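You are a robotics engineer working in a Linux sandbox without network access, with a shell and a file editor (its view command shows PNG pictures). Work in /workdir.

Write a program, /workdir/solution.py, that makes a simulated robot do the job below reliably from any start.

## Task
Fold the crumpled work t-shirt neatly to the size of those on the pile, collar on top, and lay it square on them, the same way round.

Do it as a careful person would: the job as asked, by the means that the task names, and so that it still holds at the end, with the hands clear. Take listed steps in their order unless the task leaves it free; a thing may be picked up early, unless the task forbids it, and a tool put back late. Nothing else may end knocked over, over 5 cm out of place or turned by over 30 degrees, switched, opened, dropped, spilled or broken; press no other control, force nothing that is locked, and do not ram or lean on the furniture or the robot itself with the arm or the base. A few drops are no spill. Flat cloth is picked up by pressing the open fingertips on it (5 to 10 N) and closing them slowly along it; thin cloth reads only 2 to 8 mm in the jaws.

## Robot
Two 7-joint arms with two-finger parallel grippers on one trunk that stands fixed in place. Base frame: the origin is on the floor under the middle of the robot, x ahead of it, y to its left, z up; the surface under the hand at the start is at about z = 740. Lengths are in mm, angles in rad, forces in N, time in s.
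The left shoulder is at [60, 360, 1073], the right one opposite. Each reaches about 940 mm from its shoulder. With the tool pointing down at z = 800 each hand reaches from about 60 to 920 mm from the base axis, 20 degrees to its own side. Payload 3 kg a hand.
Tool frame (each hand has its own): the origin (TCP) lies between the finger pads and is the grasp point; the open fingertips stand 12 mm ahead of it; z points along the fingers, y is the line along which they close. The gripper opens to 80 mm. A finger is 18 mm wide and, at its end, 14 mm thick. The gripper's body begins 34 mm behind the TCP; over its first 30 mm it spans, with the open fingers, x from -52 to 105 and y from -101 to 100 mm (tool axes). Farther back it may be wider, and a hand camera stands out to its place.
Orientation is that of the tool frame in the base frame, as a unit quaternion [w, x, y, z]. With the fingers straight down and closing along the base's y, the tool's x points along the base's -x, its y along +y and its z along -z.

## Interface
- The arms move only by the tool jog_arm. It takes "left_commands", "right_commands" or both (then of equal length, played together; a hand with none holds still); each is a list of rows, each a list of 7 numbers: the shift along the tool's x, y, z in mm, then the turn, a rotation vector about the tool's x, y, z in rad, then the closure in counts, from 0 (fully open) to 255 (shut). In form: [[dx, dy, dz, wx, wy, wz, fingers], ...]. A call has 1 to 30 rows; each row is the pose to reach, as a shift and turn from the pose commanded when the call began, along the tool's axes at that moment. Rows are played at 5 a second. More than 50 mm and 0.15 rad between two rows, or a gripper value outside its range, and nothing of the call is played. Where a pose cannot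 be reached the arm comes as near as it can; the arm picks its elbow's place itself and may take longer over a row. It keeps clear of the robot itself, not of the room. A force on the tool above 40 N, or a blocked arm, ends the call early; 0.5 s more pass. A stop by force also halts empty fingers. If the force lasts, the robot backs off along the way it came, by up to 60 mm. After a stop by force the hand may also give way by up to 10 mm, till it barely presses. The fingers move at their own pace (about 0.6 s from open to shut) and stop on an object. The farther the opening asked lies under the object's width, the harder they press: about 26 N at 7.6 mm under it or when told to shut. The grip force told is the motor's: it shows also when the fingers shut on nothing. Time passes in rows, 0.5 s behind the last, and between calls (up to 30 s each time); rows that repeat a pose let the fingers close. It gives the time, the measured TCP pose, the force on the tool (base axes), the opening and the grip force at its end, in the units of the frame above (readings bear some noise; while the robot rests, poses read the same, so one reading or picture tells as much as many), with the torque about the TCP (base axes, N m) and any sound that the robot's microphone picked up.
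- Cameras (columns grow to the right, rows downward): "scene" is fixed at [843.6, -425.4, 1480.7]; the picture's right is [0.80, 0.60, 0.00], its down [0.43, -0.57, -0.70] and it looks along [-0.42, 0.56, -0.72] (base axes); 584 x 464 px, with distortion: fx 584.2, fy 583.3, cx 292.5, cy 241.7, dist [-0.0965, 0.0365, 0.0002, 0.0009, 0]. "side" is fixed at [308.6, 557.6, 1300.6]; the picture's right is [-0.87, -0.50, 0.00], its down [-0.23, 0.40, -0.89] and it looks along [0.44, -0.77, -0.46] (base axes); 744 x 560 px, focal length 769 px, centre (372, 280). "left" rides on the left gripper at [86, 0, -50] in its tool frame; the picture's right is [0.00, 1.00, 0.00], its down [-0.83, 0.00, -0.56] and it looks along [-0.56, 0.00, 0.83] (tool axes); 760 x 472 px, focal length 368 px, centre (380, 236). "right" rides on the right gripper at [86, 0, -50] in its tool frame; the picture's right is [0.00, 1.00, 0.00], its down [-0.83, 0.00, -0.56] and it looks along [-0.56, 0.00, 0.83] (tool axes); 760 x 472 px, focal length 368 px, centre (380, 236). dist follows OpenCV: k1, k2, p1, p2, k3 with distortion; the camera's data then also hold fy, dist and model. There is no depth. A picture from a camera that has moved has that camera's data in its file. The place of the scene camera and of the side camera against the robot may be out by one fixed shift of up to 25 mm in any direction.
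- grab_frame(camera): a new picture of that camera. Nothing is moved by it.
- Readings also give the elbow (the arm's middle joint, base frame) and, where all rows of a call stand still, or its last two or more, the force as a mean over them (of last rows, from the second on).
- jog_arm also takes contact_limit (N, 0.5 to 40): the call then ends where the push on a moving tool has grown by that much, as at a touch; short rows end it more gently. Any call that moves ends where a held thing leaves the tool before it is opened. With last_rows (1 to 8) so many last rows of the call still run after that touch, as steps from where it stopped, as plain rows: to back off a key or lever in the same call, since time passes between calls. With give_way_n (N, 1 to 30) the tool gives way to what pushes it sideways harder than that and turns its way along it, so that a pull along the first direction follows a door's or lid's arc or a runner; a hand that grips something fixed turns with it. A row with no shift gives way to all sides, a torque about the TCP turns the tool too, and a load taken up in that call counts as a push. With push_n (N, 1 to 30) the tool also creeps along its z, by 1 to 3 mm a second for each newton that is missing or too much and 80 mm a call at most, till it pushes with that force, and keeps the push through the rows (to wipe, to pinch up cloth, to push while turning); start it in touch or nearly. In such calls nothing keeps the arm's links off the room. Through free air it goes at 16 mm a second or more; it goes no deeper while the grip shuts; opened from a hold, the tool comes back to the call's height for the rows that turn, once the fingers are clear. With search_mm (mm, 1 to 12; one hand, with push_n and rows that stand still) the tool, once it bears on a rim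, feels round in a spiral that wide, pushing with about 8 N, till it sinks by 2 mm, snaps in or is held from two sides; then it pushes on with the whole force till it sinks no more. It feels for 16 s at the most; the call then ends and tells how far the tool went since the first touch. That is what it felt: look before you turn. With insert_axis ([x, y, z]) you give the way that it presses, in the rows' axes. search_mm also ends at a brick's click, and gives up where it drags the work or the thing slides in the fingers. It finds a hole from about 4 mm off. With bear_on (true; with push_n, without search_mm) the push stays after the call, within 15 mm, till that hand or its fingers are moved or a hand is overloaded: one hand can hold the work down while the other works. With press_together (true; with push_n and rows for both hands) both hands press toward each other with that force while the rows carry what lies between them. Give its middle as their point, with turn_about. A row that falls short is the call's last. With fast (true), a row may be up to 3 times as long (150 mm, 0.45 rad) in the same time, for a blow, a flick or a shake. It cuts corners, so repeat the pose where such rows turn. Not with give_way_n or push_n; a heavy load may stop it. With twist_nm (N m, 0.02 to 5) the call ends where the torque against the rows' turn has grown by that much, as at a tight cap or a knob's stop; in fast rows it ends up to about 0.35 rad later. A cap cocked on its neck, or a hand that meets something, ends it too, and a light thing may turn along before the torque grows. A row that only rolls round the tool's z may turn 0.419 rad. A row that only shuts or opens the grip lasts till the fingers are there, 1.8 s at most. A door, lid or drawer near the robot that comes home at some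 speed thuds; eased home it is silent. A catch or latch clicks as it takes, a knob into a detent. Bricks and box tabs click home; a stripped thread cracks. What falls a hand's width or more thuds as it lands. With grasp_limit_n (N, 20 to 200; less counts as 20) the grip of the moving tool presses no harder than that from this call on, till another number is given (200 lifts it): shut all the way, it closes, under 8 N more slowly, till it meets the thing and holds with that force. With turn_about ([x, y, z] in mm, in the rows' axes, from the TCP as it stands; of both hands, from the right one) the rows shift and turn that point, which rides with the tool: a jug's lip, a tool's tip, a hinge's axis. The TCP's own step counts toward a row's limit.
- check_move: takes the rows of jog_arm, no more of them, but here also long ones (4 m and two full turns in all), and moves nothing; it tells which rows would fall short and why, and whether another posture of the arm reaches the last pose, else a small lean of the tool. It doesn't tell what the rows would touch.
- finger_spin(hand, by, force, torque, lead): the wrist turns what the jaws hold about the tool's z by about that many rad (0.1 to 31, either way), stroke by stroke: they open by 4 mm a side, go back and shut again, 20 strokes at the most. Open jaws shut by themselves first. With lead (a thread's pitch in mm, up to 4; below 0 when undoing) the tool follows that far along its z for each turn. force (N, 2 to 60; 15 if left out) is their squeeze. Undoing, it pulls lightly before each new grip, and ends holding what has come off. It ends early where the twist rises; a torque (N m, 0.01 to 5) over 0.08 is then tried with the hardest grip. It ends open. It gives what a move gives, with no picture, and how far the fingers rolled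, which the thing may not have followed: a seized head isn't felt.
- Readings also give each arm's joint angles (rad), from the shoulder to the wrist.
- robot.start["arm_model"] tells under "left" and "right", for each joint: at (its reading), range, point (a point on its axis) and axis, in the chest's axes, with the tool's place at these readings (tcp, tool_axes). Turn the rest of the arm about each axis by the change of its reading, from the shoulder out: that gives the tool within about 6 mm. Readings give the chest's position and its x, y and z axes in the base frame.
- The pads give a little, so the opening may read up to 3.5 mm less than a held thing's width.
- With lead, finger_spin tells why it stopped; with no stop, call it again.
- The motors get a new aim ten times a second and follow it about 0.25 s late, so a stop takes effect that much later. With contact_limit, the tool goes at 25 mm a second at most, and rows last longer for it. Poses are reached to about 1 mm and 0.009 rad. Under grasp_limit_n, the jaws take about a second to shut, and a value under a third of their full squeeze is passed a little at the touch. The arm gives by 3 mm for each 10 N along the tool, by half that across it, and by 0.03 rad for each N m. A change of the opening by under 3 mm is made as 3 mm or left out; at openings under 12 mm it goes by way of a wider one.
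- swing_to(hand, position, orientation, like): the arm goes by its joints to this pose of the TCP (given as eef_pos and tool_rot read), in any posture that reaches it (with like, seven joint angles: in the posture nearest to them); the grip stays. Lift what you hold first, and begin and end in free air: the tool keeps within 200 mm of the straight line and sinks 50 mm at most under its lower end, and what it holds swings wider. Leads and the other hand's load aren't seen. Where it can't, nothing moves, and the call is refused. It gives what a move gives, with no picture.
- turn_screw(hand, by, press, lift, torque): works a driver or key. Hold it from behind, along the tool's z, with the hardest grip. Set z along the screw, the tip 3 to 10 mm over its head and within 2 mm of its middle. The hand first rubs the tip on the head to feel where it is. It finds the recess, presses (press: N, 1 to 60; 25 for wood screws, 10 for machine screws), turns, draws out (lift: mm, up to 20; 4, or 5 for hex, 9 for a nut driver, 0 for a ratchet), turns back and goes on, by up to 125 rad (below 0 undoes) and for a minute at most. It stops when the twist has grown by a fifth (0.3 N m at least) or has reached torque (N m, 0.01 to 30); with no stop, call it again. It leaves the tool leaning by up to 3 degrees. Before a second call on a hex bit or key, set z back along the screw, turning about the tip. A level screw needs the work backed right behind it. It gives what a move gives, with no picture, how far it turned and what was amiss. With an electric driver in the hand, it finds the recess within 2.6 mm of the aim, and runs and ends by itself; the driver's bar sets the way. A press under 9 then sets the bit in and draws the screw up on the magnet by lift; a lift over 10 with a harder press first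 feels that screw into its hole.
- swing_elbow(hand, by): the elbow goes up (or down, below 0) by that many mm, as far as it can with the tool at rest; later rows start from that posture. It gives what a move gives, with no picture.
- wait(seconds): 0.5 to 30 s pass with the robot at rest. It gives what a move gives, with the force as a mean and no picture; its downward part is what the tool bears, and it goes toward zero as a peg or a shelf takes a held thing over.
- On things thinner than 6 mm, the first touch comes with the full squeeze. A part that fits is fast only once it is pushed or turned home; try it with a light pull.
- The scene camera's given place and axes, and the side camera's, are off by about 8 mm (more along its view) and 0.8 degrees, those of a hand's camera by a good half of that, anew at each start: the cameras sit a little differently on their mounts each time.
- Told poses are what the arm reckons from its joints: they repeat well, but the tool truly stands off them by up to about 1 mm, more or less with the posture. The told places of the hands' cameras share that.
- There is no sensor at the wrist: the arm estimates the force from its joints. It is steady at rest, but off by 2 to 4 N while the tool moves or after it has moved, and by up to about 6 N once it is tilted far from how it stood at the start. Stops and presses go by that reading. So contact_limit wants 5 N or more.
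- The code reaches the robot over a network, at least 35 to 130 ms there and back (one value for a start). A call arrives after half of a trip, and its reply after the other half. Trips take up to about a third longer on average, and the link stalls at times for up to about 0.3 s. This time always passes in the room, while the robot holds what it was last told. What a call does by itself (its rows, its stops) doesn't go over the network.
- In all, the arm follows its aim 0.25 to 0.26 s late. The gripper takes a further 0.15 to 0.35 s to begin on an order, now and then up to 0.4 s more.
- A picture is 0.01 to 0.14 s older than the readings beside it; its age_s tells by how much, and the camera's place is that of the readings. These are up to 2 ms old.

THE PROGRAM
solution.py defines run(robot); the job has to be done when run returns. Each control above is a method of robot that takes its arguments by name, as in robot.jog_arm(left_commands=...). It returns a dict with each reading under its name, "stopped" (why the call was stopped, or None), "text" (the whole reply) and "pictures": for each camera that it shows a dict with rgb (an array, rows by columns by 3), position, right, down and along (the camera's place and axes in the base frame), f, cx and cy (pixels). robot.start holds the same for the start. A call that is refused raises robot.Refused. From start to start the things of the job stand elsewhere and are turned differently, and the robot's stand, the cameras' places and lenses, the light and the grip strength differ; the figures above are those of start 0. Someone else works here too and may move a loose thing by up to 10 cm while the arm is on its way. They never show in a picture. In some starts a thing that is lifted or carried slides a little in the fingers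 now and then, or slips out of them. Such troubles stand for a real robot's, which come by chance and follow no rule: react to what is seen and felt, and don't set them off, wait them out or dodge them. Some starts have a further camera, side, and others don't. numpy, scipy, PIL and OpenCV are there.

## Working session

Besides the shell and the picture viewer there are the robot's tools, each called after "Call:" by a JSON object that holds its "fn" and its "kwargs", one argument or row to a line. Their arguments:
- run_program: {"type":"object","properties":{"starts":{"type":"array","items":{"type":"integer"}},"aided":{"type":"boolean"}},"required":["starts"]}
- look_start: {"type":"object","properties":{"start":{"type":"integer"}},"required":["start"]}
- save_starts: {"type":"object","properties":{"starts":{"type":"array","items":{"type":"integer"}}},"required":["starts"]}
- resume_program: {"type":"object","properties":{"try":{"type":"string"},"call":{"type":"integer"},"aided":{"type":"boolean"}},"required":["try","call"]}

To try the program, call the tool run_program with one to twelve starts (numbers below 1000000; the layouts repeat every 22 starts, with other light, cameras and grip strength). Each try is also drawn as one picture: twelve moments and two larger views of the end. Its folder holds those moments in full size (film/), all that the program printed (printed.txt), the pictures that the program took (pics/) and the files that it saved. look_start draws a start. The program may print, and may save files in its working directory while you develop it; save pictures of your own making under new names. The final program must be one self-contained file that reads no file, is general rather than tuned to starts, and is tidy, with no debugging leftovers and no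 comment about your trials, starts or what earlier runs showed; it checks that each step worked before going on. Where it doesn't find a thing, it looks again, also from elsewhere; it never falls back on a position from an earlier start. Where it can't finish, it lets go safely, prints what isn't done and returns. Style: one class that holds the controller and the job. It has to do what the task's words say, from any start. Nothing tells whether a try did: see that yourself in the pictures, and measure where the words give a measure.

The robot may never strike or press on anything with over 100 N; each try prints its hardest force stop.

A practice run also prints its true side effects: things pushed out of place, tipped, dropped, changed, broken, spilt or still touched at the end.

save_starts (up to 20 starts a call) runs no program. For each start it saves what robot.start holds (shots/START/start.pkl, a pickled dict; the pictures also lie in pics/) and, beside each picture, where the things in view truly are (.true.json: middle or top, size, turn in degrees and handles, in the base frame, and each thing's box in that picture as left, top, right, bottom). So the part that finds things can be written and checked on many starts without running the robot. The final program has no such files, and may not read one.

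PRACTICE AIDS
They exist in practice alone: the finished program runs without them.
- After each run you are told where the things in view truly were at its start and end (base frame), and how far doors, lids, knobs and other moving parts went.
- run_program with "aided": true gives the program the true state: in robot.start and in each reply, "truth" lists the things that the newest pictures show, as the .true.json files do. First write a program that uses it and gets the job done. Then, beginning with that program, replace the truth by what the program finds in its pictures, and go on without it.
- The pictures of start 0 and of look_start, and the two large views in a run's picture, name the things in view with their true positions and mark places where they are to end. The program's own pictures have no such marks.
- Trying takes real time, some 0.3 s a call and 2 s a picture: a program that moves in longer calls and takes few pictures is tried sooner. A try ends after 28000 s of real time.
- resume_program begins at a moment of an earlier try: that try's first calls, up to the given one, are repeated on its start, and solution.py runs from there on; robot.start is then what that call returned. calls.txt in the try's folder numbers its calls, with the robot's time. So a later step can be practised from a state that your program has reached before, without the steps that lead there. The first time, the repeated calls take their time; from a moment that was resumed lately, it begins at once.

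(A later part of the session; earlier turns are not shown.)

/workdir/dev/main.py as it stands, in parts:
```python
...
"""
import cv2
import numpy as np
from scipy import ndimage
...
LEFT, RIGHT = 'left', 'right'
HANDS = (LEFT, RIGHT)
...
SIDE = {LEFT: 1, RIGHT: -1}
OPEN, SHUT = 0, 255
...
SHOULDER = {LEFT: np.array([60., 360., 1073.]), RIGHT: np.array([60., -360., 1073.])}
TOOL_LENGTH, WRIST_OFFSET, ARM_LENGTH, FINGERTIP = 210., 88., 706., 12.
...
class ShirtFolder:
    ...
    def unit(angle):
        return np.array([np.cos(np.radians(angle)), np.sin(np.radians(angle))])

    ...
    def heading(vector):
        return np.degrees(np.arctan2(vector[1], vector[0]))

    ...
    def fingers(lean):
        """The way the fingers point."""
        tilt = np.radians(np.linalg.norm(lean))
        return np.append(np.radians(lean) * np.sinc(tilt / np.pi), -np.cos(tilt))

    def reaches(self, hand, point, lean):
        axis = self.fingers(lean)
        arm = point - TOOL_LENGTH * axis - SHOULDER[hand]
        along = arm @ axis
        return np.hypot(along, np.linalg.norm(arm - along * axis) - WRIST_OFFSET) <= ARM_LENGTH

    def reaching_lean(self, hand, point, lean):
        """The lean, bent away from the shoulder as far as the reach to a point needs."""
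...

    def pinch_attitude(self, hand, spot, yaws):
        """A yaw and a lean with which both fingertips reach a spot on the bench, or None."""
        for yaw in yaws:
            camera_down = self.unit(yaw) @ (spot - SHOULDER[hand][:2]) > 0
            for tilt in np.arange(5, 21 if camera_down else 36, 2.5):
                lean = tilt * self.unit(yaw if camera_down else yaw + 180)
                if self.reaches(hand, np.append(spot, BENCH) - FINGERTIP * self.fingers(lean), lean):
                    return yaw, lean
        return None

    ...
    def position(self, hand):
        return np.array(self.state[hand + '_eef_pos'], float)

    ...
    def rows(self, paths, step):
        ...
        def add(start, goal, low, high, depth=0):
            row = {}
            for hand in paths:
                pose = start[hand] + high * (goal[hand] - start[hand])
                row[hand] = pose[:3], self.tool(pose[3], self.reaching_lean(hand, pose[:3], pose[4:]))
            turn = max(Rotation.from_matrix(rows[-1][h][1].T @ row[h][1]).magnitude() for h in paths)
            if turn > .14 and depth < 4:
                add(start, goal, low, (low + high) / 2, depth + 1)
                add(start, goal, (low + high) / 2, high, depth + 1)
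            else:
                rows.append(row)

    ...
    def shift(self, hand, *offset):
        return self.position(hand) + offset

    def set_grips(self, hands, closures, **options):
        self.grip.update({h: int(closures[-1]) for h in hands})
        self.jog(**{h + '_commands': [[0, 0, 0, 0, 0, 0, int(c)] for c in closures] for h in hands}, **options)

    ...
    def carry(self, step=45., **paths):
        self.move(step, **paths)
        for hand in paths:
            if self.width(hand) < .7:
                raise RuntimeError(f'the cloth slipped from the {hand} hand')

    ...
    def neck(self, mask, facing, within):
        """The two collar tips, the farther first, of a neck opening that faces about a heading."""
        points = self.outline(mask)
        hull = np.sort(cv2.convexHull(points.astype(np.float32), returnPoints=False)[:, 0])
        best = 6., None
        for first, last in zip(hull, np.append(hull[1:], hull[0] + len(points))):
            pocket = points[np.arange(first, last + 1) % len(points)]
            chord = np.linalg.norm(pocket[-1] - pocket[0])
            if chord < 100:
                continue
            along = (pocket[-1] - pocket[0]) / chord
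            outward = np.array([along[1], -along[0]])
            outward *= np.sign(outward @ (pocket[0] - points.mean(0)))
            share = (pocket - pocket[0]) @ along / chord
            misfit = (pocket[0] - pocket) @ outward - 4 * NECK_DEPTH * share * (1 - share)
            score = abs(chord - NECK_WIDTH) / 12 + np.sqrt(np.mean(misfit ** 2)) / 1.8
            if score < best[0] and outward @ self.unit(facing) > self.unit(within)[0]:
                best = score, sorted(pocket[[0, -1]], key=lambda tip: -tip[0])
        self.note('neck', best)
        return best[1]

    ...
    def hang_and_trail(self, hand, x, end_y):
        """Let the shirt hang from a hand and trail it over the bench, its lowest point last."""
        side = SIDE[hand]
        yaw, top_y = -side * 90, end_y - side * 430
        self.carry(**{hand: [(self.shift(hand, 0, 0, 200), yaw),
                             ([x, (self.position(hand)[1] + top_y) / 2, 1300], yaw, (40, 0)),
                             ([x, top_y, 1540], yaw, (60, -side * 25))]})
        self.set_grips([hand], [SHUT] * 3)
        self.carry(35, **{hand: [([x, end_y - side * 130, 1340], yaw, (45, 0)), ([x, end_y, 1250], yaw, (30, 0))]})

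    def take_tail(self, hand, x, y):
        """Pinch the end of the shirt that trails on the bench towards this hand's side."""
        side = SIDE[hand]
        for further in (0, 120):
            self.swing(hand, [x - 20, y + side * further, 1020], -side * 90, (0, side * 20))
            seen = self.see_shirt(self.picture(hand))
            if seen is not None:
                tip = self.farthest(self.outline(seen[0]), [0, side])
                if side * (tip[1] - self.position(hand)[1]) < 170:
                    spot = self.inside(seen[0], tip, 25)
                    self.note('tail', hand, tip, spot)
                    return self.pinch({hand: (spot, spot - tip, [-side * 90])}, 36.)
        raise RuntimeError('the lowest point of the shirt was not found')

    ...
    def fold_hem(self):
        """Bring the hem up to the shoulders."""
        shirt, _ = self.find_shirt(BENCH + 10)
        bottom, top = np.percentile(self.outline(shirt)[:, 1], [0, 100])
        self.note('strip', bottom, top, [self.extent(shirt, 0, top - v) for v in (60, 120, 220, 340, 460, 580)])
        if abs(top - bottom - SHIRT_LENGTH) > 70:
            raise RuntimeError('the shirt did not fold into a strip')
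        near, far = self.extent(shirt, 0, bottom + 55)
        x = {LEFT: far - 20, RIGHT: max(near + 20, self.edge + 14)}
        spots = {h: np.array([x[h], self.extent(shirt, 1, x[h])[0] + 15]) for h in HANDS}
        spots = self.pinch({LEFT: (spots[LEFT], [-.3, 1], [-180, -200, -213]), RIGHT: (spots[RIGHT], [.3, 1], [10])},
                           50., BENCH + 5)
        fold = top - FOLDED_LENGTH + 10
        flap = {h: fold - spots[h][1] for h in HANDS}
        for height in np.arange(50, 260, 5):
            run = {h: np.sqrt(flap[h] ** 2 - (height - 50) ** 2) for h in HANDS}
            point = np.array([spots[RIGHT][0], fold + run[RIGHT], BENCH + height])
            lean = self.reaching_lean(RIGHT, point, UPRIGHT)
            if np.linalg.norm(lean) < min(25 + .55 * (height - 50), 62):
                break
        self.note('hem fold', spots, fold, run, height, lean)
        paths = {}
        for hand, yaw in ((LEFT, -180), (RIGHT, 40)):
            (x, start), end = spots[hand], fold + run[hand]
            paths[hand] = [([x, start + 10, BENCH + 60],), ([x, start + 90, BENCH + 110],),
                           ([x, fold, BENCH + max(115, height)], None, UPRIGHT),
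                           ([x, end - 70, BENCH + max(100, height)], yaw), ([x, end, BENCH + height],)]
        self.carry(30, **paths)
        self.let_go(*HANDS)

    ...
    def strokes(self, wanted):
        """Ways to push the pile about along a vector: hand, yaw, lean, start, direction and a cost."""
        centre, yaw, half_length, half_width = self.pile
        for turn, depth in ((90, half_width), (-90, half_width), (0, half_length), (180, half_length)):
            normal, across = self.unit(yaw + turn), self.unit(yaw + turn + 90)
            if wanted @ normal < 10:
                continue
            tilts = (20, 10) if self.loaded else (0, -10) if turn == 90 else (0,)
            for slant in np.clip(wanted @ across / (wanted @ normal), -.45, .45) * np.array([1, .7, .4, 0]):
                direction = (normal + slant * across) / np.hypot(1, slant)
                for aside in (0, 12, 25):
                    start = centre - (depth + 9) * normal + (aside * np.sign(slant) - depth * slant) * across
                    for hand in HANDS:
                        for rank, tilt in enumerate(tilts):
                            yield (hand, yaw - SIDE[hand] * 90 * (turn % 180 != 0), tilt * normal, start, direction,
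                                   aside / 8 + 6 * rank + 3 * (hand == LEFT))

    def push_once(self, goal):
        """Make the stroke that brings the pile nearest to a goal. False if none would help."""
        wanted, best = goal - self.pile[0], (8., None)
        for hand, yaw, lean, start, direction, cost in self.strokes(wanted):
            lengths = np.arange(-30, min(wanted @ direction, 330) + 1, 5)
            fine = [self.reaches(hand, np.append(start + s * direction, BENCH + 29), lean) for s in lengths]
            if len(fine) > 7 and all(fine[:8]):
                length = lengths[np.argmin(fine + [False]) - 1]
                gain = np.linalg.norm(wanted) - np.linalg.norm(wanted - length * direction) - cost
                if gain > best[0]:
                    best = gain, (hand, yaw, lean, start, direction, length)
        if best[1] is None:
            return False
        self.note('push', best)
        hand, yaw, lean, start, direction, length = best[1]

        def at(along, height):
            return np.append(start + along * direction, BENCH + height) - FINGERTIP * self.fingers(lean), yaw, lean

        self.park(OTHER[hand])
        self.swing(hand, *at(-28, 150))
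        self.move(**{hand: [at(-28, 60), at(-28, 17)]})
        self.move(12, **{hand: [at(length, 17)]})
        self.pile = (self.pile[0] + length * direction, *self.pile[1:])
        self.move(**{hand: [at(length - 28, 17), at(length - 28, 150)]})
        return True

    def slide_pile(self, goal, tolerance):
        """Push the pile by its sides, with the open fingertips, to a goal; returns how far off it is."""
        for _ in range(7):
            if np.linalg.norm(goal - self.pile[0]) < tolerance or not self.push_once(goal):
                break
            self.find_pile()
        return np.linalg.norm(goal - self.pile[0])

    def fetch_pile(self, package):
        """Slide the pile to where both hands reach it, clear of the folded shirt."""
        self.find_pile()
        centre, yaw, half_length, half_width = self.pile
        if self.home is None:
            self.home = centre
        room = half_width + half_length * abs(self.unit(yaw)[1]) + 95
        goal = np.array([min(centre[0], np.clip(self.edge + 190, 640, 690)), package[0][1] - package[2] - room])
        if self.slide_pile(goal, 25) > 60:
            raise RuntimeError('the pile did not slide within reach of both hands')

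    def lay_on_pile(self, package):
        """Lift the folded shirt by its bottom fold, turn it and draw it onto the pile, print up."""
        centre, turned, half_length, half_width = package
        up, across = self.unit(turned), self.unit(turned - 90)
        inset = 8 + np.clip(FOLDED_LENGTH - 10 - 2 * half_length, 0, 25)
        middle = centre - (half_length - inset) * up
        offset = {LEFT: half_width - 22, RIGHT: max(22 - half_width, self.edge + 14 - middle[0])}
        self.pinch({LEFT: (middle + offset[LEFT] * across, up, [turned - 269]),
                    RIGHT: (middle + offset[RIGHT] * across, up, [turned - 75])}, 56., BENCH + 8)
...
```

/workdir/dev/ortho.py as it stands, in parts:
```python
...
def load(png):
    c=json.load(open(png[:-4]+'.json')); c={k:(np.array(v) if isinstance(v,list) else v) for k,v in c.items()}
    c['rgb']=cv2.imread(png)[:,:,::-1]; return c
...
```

```bash
cd /workdir && cat dev/hook.py dev/mk.sh dev/mock.py dev/rv.py; ls runs | tail -5
```

```text
# ---- development harness
import time, traceback
class Dev(ShirtFolder):
    limit=420
    def __init__(s, robot):
        s.f=open('log.txt','w'); s.t0=time.time(); s.calls=0
        super().__init__(robot)
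        for h in HANDS:
            if s.width(h)<15: s.grip[h]=255
    def fmt(s,v):
        if isinstance(v,(np.ndarray,list,tuple)): return '['+' '.join(s.fmt(x) for x in v)+']'
        if isinstance(v,dict): return '{'+' '.join(f'{k}:{s.fmt(x)}' for k,x in v.items())+'}'
        if isinstance(v,(float,np.floating)): return f'{v:.0f}' if abs(v)>=20 else f'{v:.2f}'.rstrip('0').rstrip('.')
        return str(v)
    def note(s,*w): print(f"{s.state['clock']:.0f}",*[s.fmt(x) for x in w],file=s.f,flush=True)
    def jog(s,**k):
        import sys
        if s.state['clock']>s.limit: raise TimeoutError('dev limit')
        try: super().jog(**k)
        finally:
            r=s.state; f=sys._getframe(1)
            while f.f_code.co_name in ('move','carry','set_grips','close_on_cloth','tension'): f=f.f_back
            short=[l[:150] for l in r['text'].splitlines() if 'out of reach' in l or 'short' in l]
            s.note('  .',f.f_code.co_name,*[f"{h[0]}:{s.fmt(r[h+'_eef_pos'])} F{[round(v) for v in r[h+'_ft_force']]} w{r[h+'_grip_width']}" for h in HANDS],r['stopped'] or '',*short)
    def picture(s,hand):
        r=s.robot.grab_frame(camera=hand); s.calls+=1
        for t in r.get('truth',[]):
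            if 'own_corners' in t: s.note('  T',s.calls,t['own_corners'],'neck',t['neck'],'open',t['lies_open'],'top',t['top_z'],'box',t['corners'] if t['lies_open']<.5 else '')
            elif 'folded' in t['name'] and s.home is not None: s.note('  P',{k:v for k,v in t.items() if k not in('name','box')})
        return r['pictures'][hand]
def run(robot):
    d=Dev(robot)
    try: plan(d); print('ok',round(d.state['clock']),round(time.time()-d.t0))
    except Exception as e:
        traceback.print_exc(file=d.f); print('EXC',round(d.state['clock']),repr(e)[:150])
    d.f.close()
def plan(d): d.run()
#!/bin/bash
# usage: mk.sh [plan.py]
cd /workdir; cat dev/main.py dev/hook.py $1 > solution.py; python3 -c "import ast;ast.parse(open('solution.py').read())" && echo built
import sys,glob,os,pickle; sys.path.insert(0,'/workdir/dev')
import numpy as np
from ortho import load
from scipy.spatial.transform import Rotation as Ro
src=open('/workdir/solution.py').read(); G={}; exec(src,G); SF=G['ShirtFolder']
def shifted(f,dx=0,dy=0,mirror=None):
    p=load('/workdir/'+f); p['position']=p['position']+[dx,dy,0]
    if mirror:
        M=np.array([-1,1,1.]); p['position']=p['position']*M+[mirror,0,0]
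        for k in ('right','down','along'): p[k]=p[k]*M
    return p
class Mock:
    class Refused(Exception): pass
    def __init__(s,dx):
        s.start=pickle.load(open('/workdir/shots/1/start.pkl','rb')); s.r=dict(s.start); s.n={}; s.dx=dx; s.r['text']=''; s.r['stopped']=None
    def ok(s,h,q,Q):
        z=Q[:,2]; a=q-210*z-G['SHOULDER'][h]; al=a@z; return np.hypot(al,np.linalg.norm(a-al*z)-88)<712
    def set(s,h,p,R):
        x,y,z,w=Ro.from_matrix(R).as_quat(); s.r[h+'_eef_pos']=list(p); s.r[h+'_tool_rot']=[w,x,y,z]
    def jog_arm(s,**k):
        s.r=dict(s.r); s.r['text']=''
        for h in ('left','right'):
            if h+'_commands' in k:
                w,x,y,z=s.r[h+'_tool_rot']; R=Ro.from_quat([x,y,z,w]).as_matrix(); p=np.array(s.r[h+'_eef_pos'])
                rows=np.array(k[h+'_commands']); import json; json.dumps(k); bad=0
                for r in rows:
                    q,Q=p+R@r[:3],R@Ro.from_rotvec(r[3:6]).as_matrix()
                    G['ARM_LENGTH']+=7; bad+=not s.ok(h,q,Q); G['ARM_LENGTH']-=7
                if bad: s.r['text']+=f'{h} short in {bad} rows\n'
                r6=np.vstack([np.zeros(6),rows[:,:6]]); assert np.linalg.norm(np.diff(r6[:,:3],axis=0),axis=1).max()<=50
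                RR=Ro.from_rotvec(r6[:,3:]); assert (RR[:-1].inv()*RR[1:]).magnitude().max()<=.15
                s.set(h,q,Q); s.r[h+'_grip_width']=round(max(3,80*(1-r[6]/255)))
        s.r['clock']+=len(rows)*.2+.6
        return s.r
    def swing_to(s,hand,position,orientation,like):
        s.r=dict(s.r); s.r[hand+'_eef_pos']=position; s.r[hand+'_tool_rot']=orientation; s.r['clock']+=2.5; return s.r
    def grab_frame(s,camera):
        f=sys._getframe(1); names=[]
        while f: names.append(f.f_code.co_name); f=f.f_back
        D=s.dx
        for key,make in [('slide_pile',None),('find_pile',None),('take_tail',lambda n:shifted('runs/009_start1/pics/019_right.png',D) if camera=='right' else shifted('runs/010_start1/pics/035_left.png',D,60)),
            ('untangle',lambda n:shifted('shots/1/pics/000_left.png',D)),('take_side',lambda n:shifted('runs/044_start4/pics/050_left.png')),
            ('turn_face_down',lambda n:shifted('runs/035_start1/pics/091_right.png',min(D,20),70) if n==0 else shifted('runs/036_start1/pics/112_right.png',D+10,80)),
            ('fold_hem',lambda n:shifted('runs/042_start1/pics/134_right.png',D+10,90+D/2)),('measure_package',lambda n:shifted('runs/038_start1/pics/143_right.png',D+10,160))]:
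            if key in names:
                n=s.n.get(key,0); s.n[key]=n+1
                if make is None:
                    p=shifted('runs/043_start14/pics/012_right.png'); d=sys._getframe(1).f_locals['s']
                    if d.pile is not None: p['position']=p['position']+np.append(d.pile[0]-[808,-526],0)
                else:
                    p=make(n)
                    if key=='measure_package': p['rgb']=p['rgb'].copy(); p['rgb'][:,:190]=p['rgb'][200,560]
                return {'pictures':{camera:p}}
os.chdir('/workdir/tmp'); G['run'](Mock(float(sys.argv[1])))
"""rv.py RUN starts(comma or all) picks(comma of indices, may be negative) [cols res x0 x1 y0 y1 z]"""
import sys,glob; sys.path.insert(0,'/workdir/dev')
from ortho import *
from mont import mont
a=sys.argv; dirs=sorted(glob.glob(f'/workdir/runs/{a[1]}_start*'),key=lambda d:int(d.split('start')[-1]))
if a[2]!='all': dirs=[f'/workdir/runs/{a[1]}_start{n}' for n in a[2].split(',')]
cols=int(a[4]) if len(a)>4 else 4; res=float(a[5]) if len(a)>5 else 2.3
box=tuple(map(float,a[6:10])) if len(a)>9 else (380,1020,-320,580); z=float(a[10]) if len(a)>10 else 745
ims=[]
for d in dirs:
    fs=[f for f in sorted(glob.glob(d+'/pics/*.png')) if '/000_' not in f]
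    for k in (range(len(fs)) if a[3]=='all' else map(int,a[3].split(','))):
        if -len(fs)<=k<len(fs):
            im=grid(ortho(load(fs[k]),z,res,box),res,box,100)[:,:,::-1].copy()
            im=cv2.convertScaleAbs(im,alpha=1.25)
            cv2.putText(im,d.split('start')[-1]+': #'+str(k%len(fs))+' '+fs[k].split('/')[-1][:-4],(30,26),0,.5,(255,255,255),1); ims.append(im)
mont(ims,cols,ims[0].shape[1]); print(len(ims),'views')
044_start5
044_start6
044_start7
044_start8
044_start9
```

```bash
cd /workdir && cat dev/e33.py | head -70; ls runs | grep -E '^04[0-3]'; cat runs/043_start14/printed.txt | head -60
```

```text
def run(robot):
    b=B(robot)
    def tail(r): print('   >>',[l for l in r['text'].splitlines() if ':' not in l[:22] or 'row' in l][-4:])
    b.move(right=([1000,-360,1000],tool(0)),tag='far'); tail(b.r)
    b.hold({'right':[0]*3},tag='zero'); tail(b.r)
    b.move(right=([700,-360,1000],tool(0)),tag='back'); tail(b.r)
    b.move(right=([500,0,1330],tool(0,-15)),step=49,turn=.149,tag='fast'); tail(b.r)
    b.hold({'right':[0]*3},tag='zero'); tail(b.r)
    print(robot.check_move(right_commands=[[0,0,300,0,0,0,0],[-900,0,300,0,0,0,0]]))
    print(robot.check_move(right_commands=[[0,0,100,0,0,0,0]]))
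    b.swing('left',[430,480,1150],tool(-45))
    for y in (-450,150):
        b.swing('right',[540,y,1330],tool(0,-8)); b.pic('right')
    b.swing('right',[430,-480,1150],tool(45))
    b.swing('left',[540,150,1330],tool(0,-8)); b.pic('left')
    print(list(b.r.keys()))
040_start1
041_start1
042_start1
043_start0
043_start10
043_start12
043_start14
043_start15
043_start16
043_start19
043_start2
043_start21
043_start4
043_start6
043_start7
[2.6 real 1] far stop=None l:[594.8, 161.5, 1000.9] F[0.7, 1.6, -1.2] w80.0 r:[850.8, -357.5, 1020.8] F[0.5, -0.6, -1.2] w80.0
   >> ['right hand out of reach, approached as far as the arm can: row 8 (row 8: the arm is stretched; short by 24.0 mm and 0.0 rad)', "right joints allow a turn about the tool's z of: [2.094, -3.665]"]
[3.8 real 2] zero stop=None l:[594.9, 161.5, 1000.8] F[0.9, 1.6, -1.2] w80.0 r:[850.7, -357.6, 1021.0] F[0.5, -0.6, -1.2] w80.0
   >> ["right joints allow a turn about the tool's z of: [2.094, -3.665]"]
[5.6 real 2] back stop=None l:[595.2, 161.5, 1000.4] F[1.9, -0.4, -1.3] w80.0 r:[699.0, -359.9, 999.5] F[-0.9, 1.1, 0.8] w80.0
   >> ["right joints allow a turn about the tool's z of: [2.094, -3.84]"]
[8.4 real 4] fast stop=None l:[594.7, 161.0, 1001.1] F[0.0, -0.7, -0.8] w80.0 r:[502.1, -0.9, 1332.6] F[-0.6, -1.2, 2.7] w80.0
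   >> ["right joints allow a turn about the tool's z of: [1.396, -4.538]"]
[9.6 real 4] zero stop=None l:[594.9, 161.6, 1000.8] F[0.6, 0.8, -2.0] w80.0 r:[502.5, 0.1, 1331.8] F[0.0, 0.2, 0.2] w80.0
   >> ["right joints allow a turn about the tool's z of: [1.396, -4.538]"]
{'stopped': None, 'text': 'right hand would fall short: row 1, 2 (row 1: the arm would meet the other arm; short by 192.0 mm and 0.0 rad; no clear posture reaches the last pose from here)', 'right hand would fall short': 'row 1, 2 (row 1: the arm would meet the other arm; short by 192.0 mm and 0.0 rad; no clear posture reaches the last pose from here)', 'truth': [{'name': 'blue work t-shirt', 'centre': [688.0, -14.0, 752.0], 'corners': [[808.0, -237.0, 753.0], [778.0, 212.0, 742.0], [611.0, 263.0, 758.0], [597.0, -261.0, 750.0]], 'top_z': 792.0, 'own_corners': [[669.0, -276.0, 741.0], [802.0, -133.0, 742.0], [735.0, 147.0, 744.0], [691.0, -225.0, 741.0]], 'lies_open': 0.33, 'neck': [775.0, 132.0, 742.0]}], 'pictures': {}}
{'stopped': None, 'text': 'every row is in reach', 'every row is in reach': '', 'truth': [{'name': 'blue work t-shirt', 'centre': [688.0, -14.0, 752.0], 'corners': [[808.0, -237.0, 753.0], [778.0, 212.0, 742.0], [611.0, 263.0, 758.0], [597.0, -261.0, 750.0]], 'top_z': 792.0, 'own_corners': [[669.0, -276.0, 741.0], [802.0, -133.0, 742.0], [735.0, 147.0, 744.0], [691.0, -225.0, 741.0]], 'lies_open': 0.33, 'neck': [775.0, 132.0, 742.0]}], 'pictures': {}}
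[12.4 real 6] swing stop=None l:[430.2, 479.7, 1150.1] F[0.2, -0.1, -2.0] w80.0 r:[502.5, -0.0, 1331.7] F[0.1, 1.5, -0.4] w80.0
     [-0.293, -0.536, -0.016, 2.395, -0.01, 1.285, -1.093]
[14.4 real 7] swing stop=None l:[430.4, 479.6, 1150.1] F[1.0, -0.4, -1.9] w80.0 r:[539.6, -451.2, 1329.5] F[-0.3, 0.5, -0.1] w80.0
     [-0.117, -0.044, -0.056, 1.422, -0.03, 1.901, -0.178]
Traceback (most recent call last):
  File "solution.py", line 115, in run
    b.swing('right',[540,y,1330],tool(0,-8)); b.pic('right')
    ~~~~~~~^^^^^^^^^^^^^^^^^^^^^^^^^^^^^^^^^
  File "solution.py", line 97, in swing
    s.r=s.robot.swing_to(hand=h,position=[float(v) for v in p],orientation=[w,x,y,z],like=[sg*az,.5,0,2,0,.9,sg*(az-yaw)])
        ~~~~~~~~~~~~~~~~^^^^^^^^^^^^^^^^^^^^^^^^^^^^^^^^^^^^^^^^^^^^^^^^^^^^^^^^^^^^^^^^^^^^^^^^^^^^^^^^^^^^^^^^^^^^^^^^^^
Refused: it found no way there; nothing moved
```

```bash
cd /workdir && cat dev/e30.py dev/e31.py dev/e32.py | head -120; for r in 039 040 041; do ls -d runs/${r}_*; done
```

```text
def run(robot):
    b=B(robot)
    R=tool(0)
    b.move(right=[([720,-540,900],R,0),([720,-540,797],)],tag='pre')
    b.hold({'right':[0]*5},push_n=15,tag='press')
    b.move(right=(b.pos('right')+[-40,60,0],),step=12,push_n=15,tag='drag')
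    b.move(right=(b.pos('right')+[-20,60,0],tool(-11)),step=12,push_n=15,tag='drag')
    b.move(right=[(b.pos('right')+[0,0,60],),([480,-300,1200],tool(0,-15))],tag='off')
    r=robot.grab_frame(camera='right'); print(r['truth'])
    robot.grab_frame(camera='side')
def run(robot):
    b=B(robot)
    b.move(right=([480,-450,1200],tool(0,-15)),tag='look'); b.pic('right')
    R=tool(101)
    d=np.array([-np.sin(np.radians(11)),np.cos(np.radians(11)),0])
    p=np.array([735,-542,757.])-175*d
    b.move(right=[(p+[0,0,120],R,0),(p,)],tag='pre')
    for k in range(1,7):
        b.move(right=(p+d*20*k,),step=5,tag='push',contact_limit=25)
        if b.r['stopped']: break
    b.move(right=[(b.pos('right')-10*d,),(b.pos('right')-10*d+[0,0,60],),([480,-450,1200],tool(0,-15))],tag='off')
    r=robot.grab_frame(camera='right'); print(r['truth'])
def run(robot):
    b=B(robot)
    R=tool(0,20); R2=tool(0,10)
    b.move(left=([840,230,900],R,127),right=([700,-262,950],R2,127),tag='pre')
    b.pinch({'left':((893,228),R)},opening=40,n=2)
    b.move(left=b.arc((893,228),(735,190),70,lambda t:tool(0,20-40*t),n=6),step=30,tag='sleeve')
    b.let_go(['left'],g=127)
    b.move(left=([700,318,950],tool(0)),tag='pre'); b.tpic('left')
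    b.pinch({'left':((752,318),R2),'right':((792,-268),R2)},opening=40,n=2)
    b.move(left=[([752,335,770],)]+b.arc((752,335),(660,338),40,lambda t:tool(0,10-30*t),n=6,z0=770),right=[([792,-283,770],)]+b.arc((792,-283),(602,-285),75,lambda t:tool(0,10-30*t),n=6,z0=770),step=25,tag='fold')
    b.tension()
    b.let_go(g=150)
    b.look(0)
    RL,RR=tool(90,25,-90),tool(180,0,0)
    b.swing('right',[668,-255,860],RR); b.swing('left',[450,60,900],RL)
    b.move(left=([448,-238,840],),tag='pre')
    if b.pos('left')[1]>-230: return
    b.pinch({'right':((670,-260),RR),'left':((448,-238),RL)},opening=40,n=2,z=745)
    b.move(right=[([670,-250,800],),([670,-170,850],),([670,0,830],tool(180,15,50)),([670,50,790],)],left=[([448,-230,800],),([448,-150,850],),([448,0,830],),([448,45,790],)],step=30,tag='over')
    b.let_go()
    b.swing('left',[430,480,1150],tool(-45)); b.swing('right',[500,0,1320],tool(0,-15))
    b.look(0)
runs/039_start1
runs/040_start1
runs/041_start1
```

```bash
cd /workdir && python3 - <<'E'
s=open('dev/main.py').read()
old=s[s.index("            tilts = (20, 10) if self.loaded"):s.index("    def push_once")]
new='''            for slant in np.clip(wanted @ across / (wanted @ normal), -.45, .45) * np.array([1, .7, .4, 0]):
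                direction = (normal + slant * across) / np.hypot(1, slant)
                for aside, outward, hand in itertools.product((0, 12, -12, 25, -25), (0, 14), HANDS):
                    start = centre - (depth + 9) * normal + (aside - depth * slant) * across
                    lean = 15 * self.loaded * normal + outward * self.unit(self.heading(start - SHOULDER[hand][:2]))
                    yield (hand, yaw - SIDE[hand] * 90 * (turn % 180 != 0), lean, start, direction,
                           abs(aside) / 8 + outward / 4 + 3 * (hand == LEFT))

'''
s=s.replace(old,new).replace("import cv2\n","import itertools\n\nimport cv2\n",1)
# hang: keep the top within reach
old=s[s.index("        yaw, top_y = -side * 90, end_y - side * 430"):s.index("    def take_tail")]
new='''        yaw, top = -side * 90, np.array([x, end_y - side * 430, 1540])
        while not self.reaches(hand, top, self.reaching_lean(hand, top, (60, -side * 25))):
            top += [0, side * 10, -2]
        self.carry(**{hand: [(self.shift(hand, 0, 0, 200), yaw),
                             ([x, (self.position(hand)[1] + top[1]) / 2, 1300], yaw, (40, 0)),
                             (top, yaw, (60, -side * 25))]})
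        self.set_grips([hand], [SHUT] * 3)
        self.carry(35, **{hand: [([x, end_y - side * 130, 1340], yaw, (45, 0)), ([x, end_y, 1250], yaw, (30, 0))]})

'''
s=s.replace(old,new).replace("best = 6., None","best = 7., None")
open('dev/main.py','w').write(s)
E
dev/mk.sh; for d in 0 92; do python3 dev/mock.py $d; grep -v '^[0-9]*   \. ' tmp/log.txt | cut -c1-220 | tail -22; grep short tmp/log.txt | cut -c1-200; done
```

```text
built
EXC 289 AssertionError()
237 pile [[774 -195] -1.5 180 140]
237 push [41 [right 88 [0 0] [833 -346] [-0.39 0.92] 80]]
247 pile [[743 -122] -1 180 140]
247 push [12.13 [left -91 [12.79 -5.7] [809 26] [-0.43 -0.9] 40]]
261 pile [[727 -156] -2 180 140]
261 push [9.59 [right 88 [0 0] [785 -308] [-0.38 0.93] 25]]
270 pile [[718 -133] -1.5 180 140]
275 package [[576 296] 90 200 142] fill 0.91
Traceback (most recent call last):
  File "<string>", line 836, in run
  File "<string>", line 840, in plan
  File "<string>", line 797, in run
  File "<string>", line 783, in stack
  File "<string>", line 742, in lay_on_pile
  File "<string>", line 244, in carry
  File "<string>", line 173, in move
  File "<string>", line 822, in jog
  File "<string>", line 128, in jog
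  File "/workdir/dev/mock.py", line 31, in jog_arm
    RR=Ro.from_rotvec(r6[:,3:]); assert (RR[:-1].inv()*RR[1:]).magnitude().max()<=.15
                                        ^^^^^^^^^^^^^^^^^^^^^^^^^^^^^^^^^^^^^^^^^^^^^
AssertionError
EXC 288 AssertionError()
236 pile [[774 -195] -1.5 180 140]
236 push [41 [right 88 [0 0] [833 -346] [-0.39 0.92] 80]]
246 pile [[743 -122] -1 180 140]
246 push [12.13 [left -91 [12.79 -5.7] [809 26] [-0.43 -0.9] 40]]
260 pile [[727 -156] -2 180 140]
260 push [9.59 [right 88 [0 0] [785 -308] [-0.38 0.93] 25]]
270 pile [[718 -133] -1.5 180 140]
275 package [[668 296] 90 200 142] fill 0.91
Traceback (most recent call last):
  File "<string>", line 836, in run
  File "<string>", line 840, in plan
  File "<string>", line 797, in run
  File "<string>", line 783, in stack
  File "<string>", line 742, in lay_on_pile
  File "<string>", line 244, in carry
  File "<string>", line 173, in move
  File "<string>", line 822, in jog
  File "<string>", line 128, in jog
  File "/workdir/dev/mock.py", line 31, in jog_arm
    RR=Ro.from_rotvec(r6[:,3:]); assert (RR[:-1].inv()*RR[1:]).magnitude().max()<=.15
                                        ^^^^^^^^^^^^^^^^^^^^^^^^^^^^^^^^^^^^^^^^^^^^^
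AssertionError
```

```bash
cd /workdir && sed -n 742p solution.py; tail -32 tmp/log.txt | head -12 | cut -c1-200; cat > tmp/q.py <<'E'
import sys; sys.path.insert(0,'dev')
G={}; exec(open('dev/main.py').read(),G); import numpy as np
S=G['ShirtFolder']; s=S.__new__(S)
for px in (690,730,760):
  for py in (-170,-230):
    for h,o in (('left',116),('right',-116)):
        print(px,py,h,[s.reaching_lean(h,np.array([x,py+o,z],float),l).round() for x,z,l in ((px+190,1188,(35,-10)),(px+190,1128,(35,-10)),(px,980,(17,-5)),(px-170,814,(0,0)))])
E
python3 tmp/q.py
```

```text
        self.carry(35, **both((np.array([600, 150]), high, 60, UPRIGHT, (5, 9)),
244   . push_once l:[400 540 1150] F[0, 0, 0] w80 r:[813 -298 902] F[0, 0, 0] w80 
246 pile [[743 -122] -1 180 140]
246 push [12.13 [left -91 [12.79 -5.7] [809 26] [-0.43 -0.9] 40]]
252   . push_once l:[818 53 769] F[0, 0, 0] w80 r:[400 -540 1150] F[0, 0, 0] w80 
254   . push_once l:[789 -8.72 769] F[0, 0, 0] w80 r:[400 -540 1150] F[0, 0, 0] w80 
256   . push_once l:[801 16.61 902] F[0, 0, 0] w80 r:[400 -540 1150] F[0, 0, 0] w80 
260 pile [[727 -156] -2 180 140]
260 push [9.59 [right 88 [0 0] [785 -308] [-0.38 0.93] 25]]
264   . push_once l:[400 540 1150] F[0, 0, 0] w80 r:[795 -333 769] F[0, 0, 0] w80 
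266   . push_once l:[400 540 1150] F[0, 0, 0] w80 r:[775 -284 769] F[0, 0, 0] w80 
267   . push_once l:[400 540 1150] F[0, 0, 0] w80 r:[786 -310 902] F[0, 0, 0] w80 
270 pile [[718 -133] -1.5 180 140]
690 -170 left [array([ 56., -25.]), array([ 50., -21.]), array([17., -5.]), array([0., 0.])]
690 -170 right [array([ 35., -10.]), array([ 35., -10.]), array([17., -5.]), array([0., 0.])]
690 -230 left [array([ 69., -40.]), array([ 69., -40.]), array([17., -5.]), array([0., 0.])]
690 -230 right [array([ 35., -10.]), array([ 35., -10.]), array([17., -5.]), array([0., 0.])]
730 -170 left [array([ 72., -35.]), array([ 72., -35.]), array([17., -5.]), array([0., 0.])]
730 -170 right [array([38., -9.]), array([ 35., -10.]), array([17., -5.]), array([0., 0.])]
730 -230 left [array([ 70., -39.]), array([ 70., -39.]), array([17., -5.]), array([0., 0.])]
730 -230 right [array([ 36., -10.]), array([ 35., -10.]), array([17., -5.]), array([0., 0.])]
760 -170 left [array([ 73., -34.]), array([ 73., -34.]), array([17., -5.]), array([0., 0.])]
760 -170 right [array([48., -5.]), array([42., -7.]), array([17., -5.]), array([0., 0.])]
760 -230 left [array([ 71., -38.]), array([ 71., -38.]), array([17., -5.]), array([0., 0.])]
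760 -230 right [array([47., -7.]), array([41., -9.]), array([17., -5.]), array([0., 0.])]
```

```bash
cd /workdir && python3 - <<'E'
import json,glob
xe={0:534,1:430,2:490,3:476,4:474,5:425,6:578,7:360,8:490,9:380,10:482,11:390,12:470,13:430,14:532,15:470,16:418,17:386,18:390,19:380,20:485,21:482}
for n in range(22):
    seen=None
    for f in sorted(glob.glob(f'shots/{n}/pics/*.true.json')):
        t=json.load(open(f)); t=t if isinstance(t,list) else t.get('things',t)
        for o in t:
            if isinstance(o,dict) and 'folded' in o.get('name',''):
                k=[v for kk,v in o.items() if kk in('middle','centre','top')][0]
                if seen is None or k[2]>seen[0][2]: seen=(k,{a:b for a,b in o.items() if a not in('name','box','middle','centre','top')})
    print(n,xe[n],seen)
E
```

```text
0 534 ([790.0, -491.0, 769.0], {'size': [286.0, 372.0, 20.0], 'yaw': -93.0, 'tilt': 0, 'foot_top_z': [760.0, 779.0]})
1 430 None
2 490 ([728.0, -442.0, 769.0], {'size': [286.0, 372.0, 20.0], 'yaw': -90.0, 'tilt': 0, 'foot_top_z': [760.0, 779.0]})
3 476 ([754.0, -516.0, 769.0], {'size': [286.0, 372.0, 20.0], 'yaw': -89.0, 'tilt': 0, 'foot_top_z': [760.0, 779.0]})
4 474 ([713.0, -377.0, 769.0], {'size': [286.0, 372.0, 20.0], 'yaw': -91.0, 'tilt': 0, 'foot_top_z': [760.0, 779.0]})
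5 425 ([672.0, -542.0, 769.0], {'size': [286.0, 372.0, 20.0], 'yaw': -88.0, 'tilt': 0, 'foot_top_z': [760.0, 779.0]})
6 578 ([816.0, -445.0, 769.0], {'size': [286.0, 372.0, 20.0], 'yaw': -89.0, 'tilt': 0, 'foot_top_z': [760.0, 779.0]})
7 360 ([610.0, -510.0, 769.0], {'size': [286.0, 372.0, 20.0], 'yaw': -95.0, 'tilt': 0, 'foot_top_z': [760.0, 779.0]})
8 490 ([759.0, -448.0, 769.0], {'size': [286.0, 372.0, 20.0], 'yaw': -100.0, 'tilt': 0, 'foot_top_z': [760.0, 779.0]})
9 380 ([684.0, -398.0, 769.0], {'size': [286.0, 372.0, 20.0], 'yaw': -96.0, 'tilt': 0, 'foot_top_z': [760.0, 779.0]})
10 482 None
11 390 ([683.0, -390.0, 769.0], {'size': [286.0, 372.0, 20.0], 'yaw': -95.0, 'tilt': 0, 'foot_top_z': [760.0, 779.0]})
12 470 None
13 430 ([653.0, -449.0, 769.0], {'size': [286.0, 372.0, 20.0], 'yaw': -86.0, 'tilt': 0, 'foot_top_z': [760.0, 779.0]})
14 532 ([821.0, -526.0, 769.0], {'size': [286.0, 372.0, 20.0], 'yaw': -92.0, 'tilt': 0, 'foot_top_z': [760.0, 779.0]})
15 470 ([800.0, -410.0, 769.0], {'size': [286.0, 372.0, 20.0], 'yaw': -82.0, 'tilt': 0, 'foot_top_z': [760.0, 779.0]})
16 418 ([724.0, -458.0, 769.0], {'size': [286.0, 372.0, 20.0], 'yaw': -94.0, 'tilt': 0, 'foot_top_z': [760.0, 779.0]})
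17 386 None
18 390 ([716.0, -528.0, 769.0], {'size': [286.0, 372.0, 20.0], 'yaw': -87.0, 'tilt': 0, 'foot_top_z': [760.0, 779.0]})
19 380 ([715.0, -432.0, 769.0], {'size': [286.0, 372.0, 20.0], 'yaw': -81.0, 'tilt': 0, 'foot_top_z': [760.0, 779.0]})
20 485 ([778.0, -446.0, 769.0], {'size': [286.0, 372.0, 20.0], 'yaw': -85.0, 'tilt': 0, 'foot_top_z': [760.0, 779.0]})
21 482 ([785.0, -447.0, 769.0], {'size': [286.0, 372.0, 20.0], 'yaw': -91.0, 'tilt': 0, 'foot_top_z': [760.0, 779.0]})
```

```bash
cd /workdir && python3 - <<'E'
s=open('dev/main.py').read()
old=s[s.index("    def reaches(self"):s.index("    def pinch_attitude")]
new='''    def overreach(self, hand, point, lean):
        """By how much the arm is too short for a pose."""
        axis = self.fingers(lean)
        arm = point - TOOL_LENGTH * axis - SHOULDER[hand]
        along = arm @ axis
        return np.hypot(along, np.linalg.norm(arm - along * axis) - WRIST_OFFSET) - ARM_LENGTH

    def reaches(self, hand, point, lean):
        return self.overreach(hand, point, lean) <= 0

    def reaching_lean(self, hand, point, lean):
        """The lean, bent away from the shoulder as far as the reach to a point needs."""
        if self.reaches(hand, point, lean):
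            return np.array(lean, float)
        leans = np.linspace(lean, 80 * self.unit(self.heading(point - SHOULDER[hand])), 81)
        return min(leans, key=lambda bent: max(self.overreach(hand, point, bent), 0))

'''
s=s.replace(old,new).replace("depth < 4","depth < 6")
old=s[s.index("        room = half_width + half_length"):s.index("    def lay_on_pile")]
new='''        y = package[0][1] - package[2] - half_width - half_length * abs(self.unit(yaw)[1]) - 65
        corner = (half_length + 10) * self.unit(yaw) + (half_width - 25) * self.unit(yaw + 90) - SHOULDER[LEFT][:2]
        goal = np.array([min(centre[0], np.sqrt(905 ** 2 - (corner[1] + y) ** 2) - corner[0]), y])
        self.slide_pile(goal, 20)
        if np.linalg.norm(self.pile[0] + corner) > 935 or self.pile[0][1] > y + 25:
            raise RuntimeError('the pile did not slide within reach of both hands')

'''
s=s.replace(old,new)
open('dev/main.py','w').write(s)
E
python3 - <<'E'
G={}; exec(open('/workdir/dev/main.py').read(),G); import numpy as np
S=G['ShirtFolder']; s=S.__new__(S)
for z in (1128,1188):
  print(z,[(r,int(np.linalg.norm(l)),int(s.overreach('left',p,l))) for r in range(880,980,10) for p in [np.array([60+r,360,z],float)] for l in [s.reaching_lean('left',p,(35,0))]])
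E
cd /workdir; dev/mk.sh; for d in 0 92; do python3 dev/mock.py $d; grep -v '^[0-9]*   \. ' tmp/log.txt | cut -c1-220 | tail -22; grep short tmp/log.txt | cut -c1-200; done
```

```text
1128 [(880, 36, -1), (890, 40, 0), (900, 44, 0), (910, 49, 0), (920, 54, 0), (930, 64, 0), (940, 70, 7), (950, 70, 17), (960, 70, 27), (970, 70, 37)]
1188 [(880, 42, 0), (890, 46, 0), (900, 50, -1), (910, 55, 0), (920, 62, 0), (930, 74, 3), (940, 74, 13), (950, 74, 23), (960, 74, 33), (970, 73, 43)]
built
ok 311 3
128 neck [0.7 [[666 460] [516 456]]]
128 marks [591 458] 1.62 [790 401] [951 274] [848 -193] area 261344
128 white 5916
160 neck [4.9 [[652 478] [496 460]]]
160 marks [577 469] 6.5 [778 425] [937 312] [814 -194] area 263404
160 white 0
160 flat [-137 -137 -139 -137 -131] [297 327 253 259 245] [360 -157] [236 -663]
182 far fold 440 716 {left:[772 412] right:[800 -178]} [[683 431 769] [596 -197 769]]
194 strip -190 482 [[444 692] [440 712] [442 722] [438 720] [442 716] [446 702]]
203 hem fold {left:[678 -173] right:[552 -167]} 133 {left:301 right:295} 105 [28 45]
218 package [[576 296] 90 200 142] fill 0.91
223 pile [[810 -523] -1.5 180 140]
223 push [318 [right 88 [12.93 -5.38] [811 -672] [-0.18 0.98] 330]]
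237 pile [[749 -200] -1 180 140]
237 push [86 [right 89 [0 0] [809 -350] [-0.39 0.92] 100]]
247 pile [[710 -107] -1.5 180 140]
252 package [[576 296] 90 200 142] fill 0.91
286 pile [[707 -104] -2 177 138]
286 push [330 [right 88 [-0.52 -14.99] [673 44] [0.24 -0.97] 330]]
300 pile [[781 -424] -1 178 138]
300 push [100 [right 89 [-0.26 -15] [741 -276] [0.28 -0.96] 100]]
311 pile [[805 -519] -1.5 178 138]
210   . fold_hem l:[678 433 845] F[0, 0, 0] w3 r:[552 427 845] F[0, 0, 0] w3  right short in 1 rows
211   . let_go l:[678 433 845] F[0, 0, 0] w35 r:[552 427 845] F[0, 0, 0] w35  right short in 3 rows
212   . let_go l:[678 433 935] F[0, 0, 0] w35 r:[552 427 935] F[0, 0, 0] w35  right short in 1 rows
ok 311 3
128 neck [0.7 [[686 460] [536 456]]]
128 marks [611 458] 1.62 [810 401] [971 274] [868 -193] area 261344
128 white 5916
160 neck [4.9 [[744 478] [588 460]]]
160 marks [669 469] 6.5 [870 425] [1029 312] [906 -194] area 263368
160 white 0
160 flat [-137 -137 -139 -137 -131] [297 327 253 259 245] [360 -157] [236 -663]
182 far fold 532 808 {left:[864 412] right:[892 -178]} [[775 431 769] [688 -197 769]]
194 strip -144 528 [[536 784] [532 804] [534 814] [530 812] [534 808] [538 794]]
203 hem fold {left:[770 -127] right:[562 -111]} 179 {left:301 right:284} 105 [28 46]
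218 package [[668 296] 90 200 142] fill 0.91
223 pile [[810 -523] -1.5 180 140]
223 push [318 [right 88 [12.93 -5.38] [811 -672] [-0.18 0.98] 330]]
237 pile [[749 -200] -1 180 140]
237 push [86 [right 89 [0 0] [809 -350] [-0.39 0.92] 100]]
247 pile [[710 -107] -1.5 180 140]
252 package [[668 296] 90 200 142] fill 0.91
286 pile [[707 -104] -2 177 138]
286 push [330 [right 88 [-0.52 -14.99] [673 44] [0.24 -0.97] 330]]
300 pile [[781 -424] -1 178 138]
300 push [100 [right 89 [-0.26 -15] [741 -276] [0.28 -0.96] 100]]
311 pile [[805 -519] -1.5 178 138]
210   . fold_hem l:[770 479 845] F[0, 0, 0] w3 r:[562 463 845] F[0, 0, 0] w3  right short in 3 rows
211   . let_go l:[770 479 845] F[0, 0, 0] w35 r:[562 463 845] F[0, 0, 0] w35  right short in 3 rows
212   . let_go l:[770 479 935] F[0, 0, 0] w35 r:[562 463 935] F[0, 0, 0] w35  right short in 2 rows
213   . let_go l:[770 479 935] F[0, 0, 0] w80 r:[562 463 935] F[0, 0, 0] w80  right short in 1 rows
```

```bash
cd /workdir && python3 - <<'E'
s=open('dev/main.py').read()
s=s.replace("            if np.linalg.norm(lean) < min(25 + .55 * (height - 50), 62):","            if self.reaches(RIGHT, point, lean) and np.linalg.norm(lean) < 25 + .55 * (height - 50):")
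open('dev/main.py','w').write(s)
E
dev/mk.sh; for d in 92; do python3 dev/mock.py $d; grep 'hem fold' tmp/log.txt; grep short tmp/log.txt | cut -c1-200; done
```

```text
built
ok 310 3
203 hem fold {left:[770 -127] right:[562 -111]} 179 {left:257 right:238} 215 [30 46]
```

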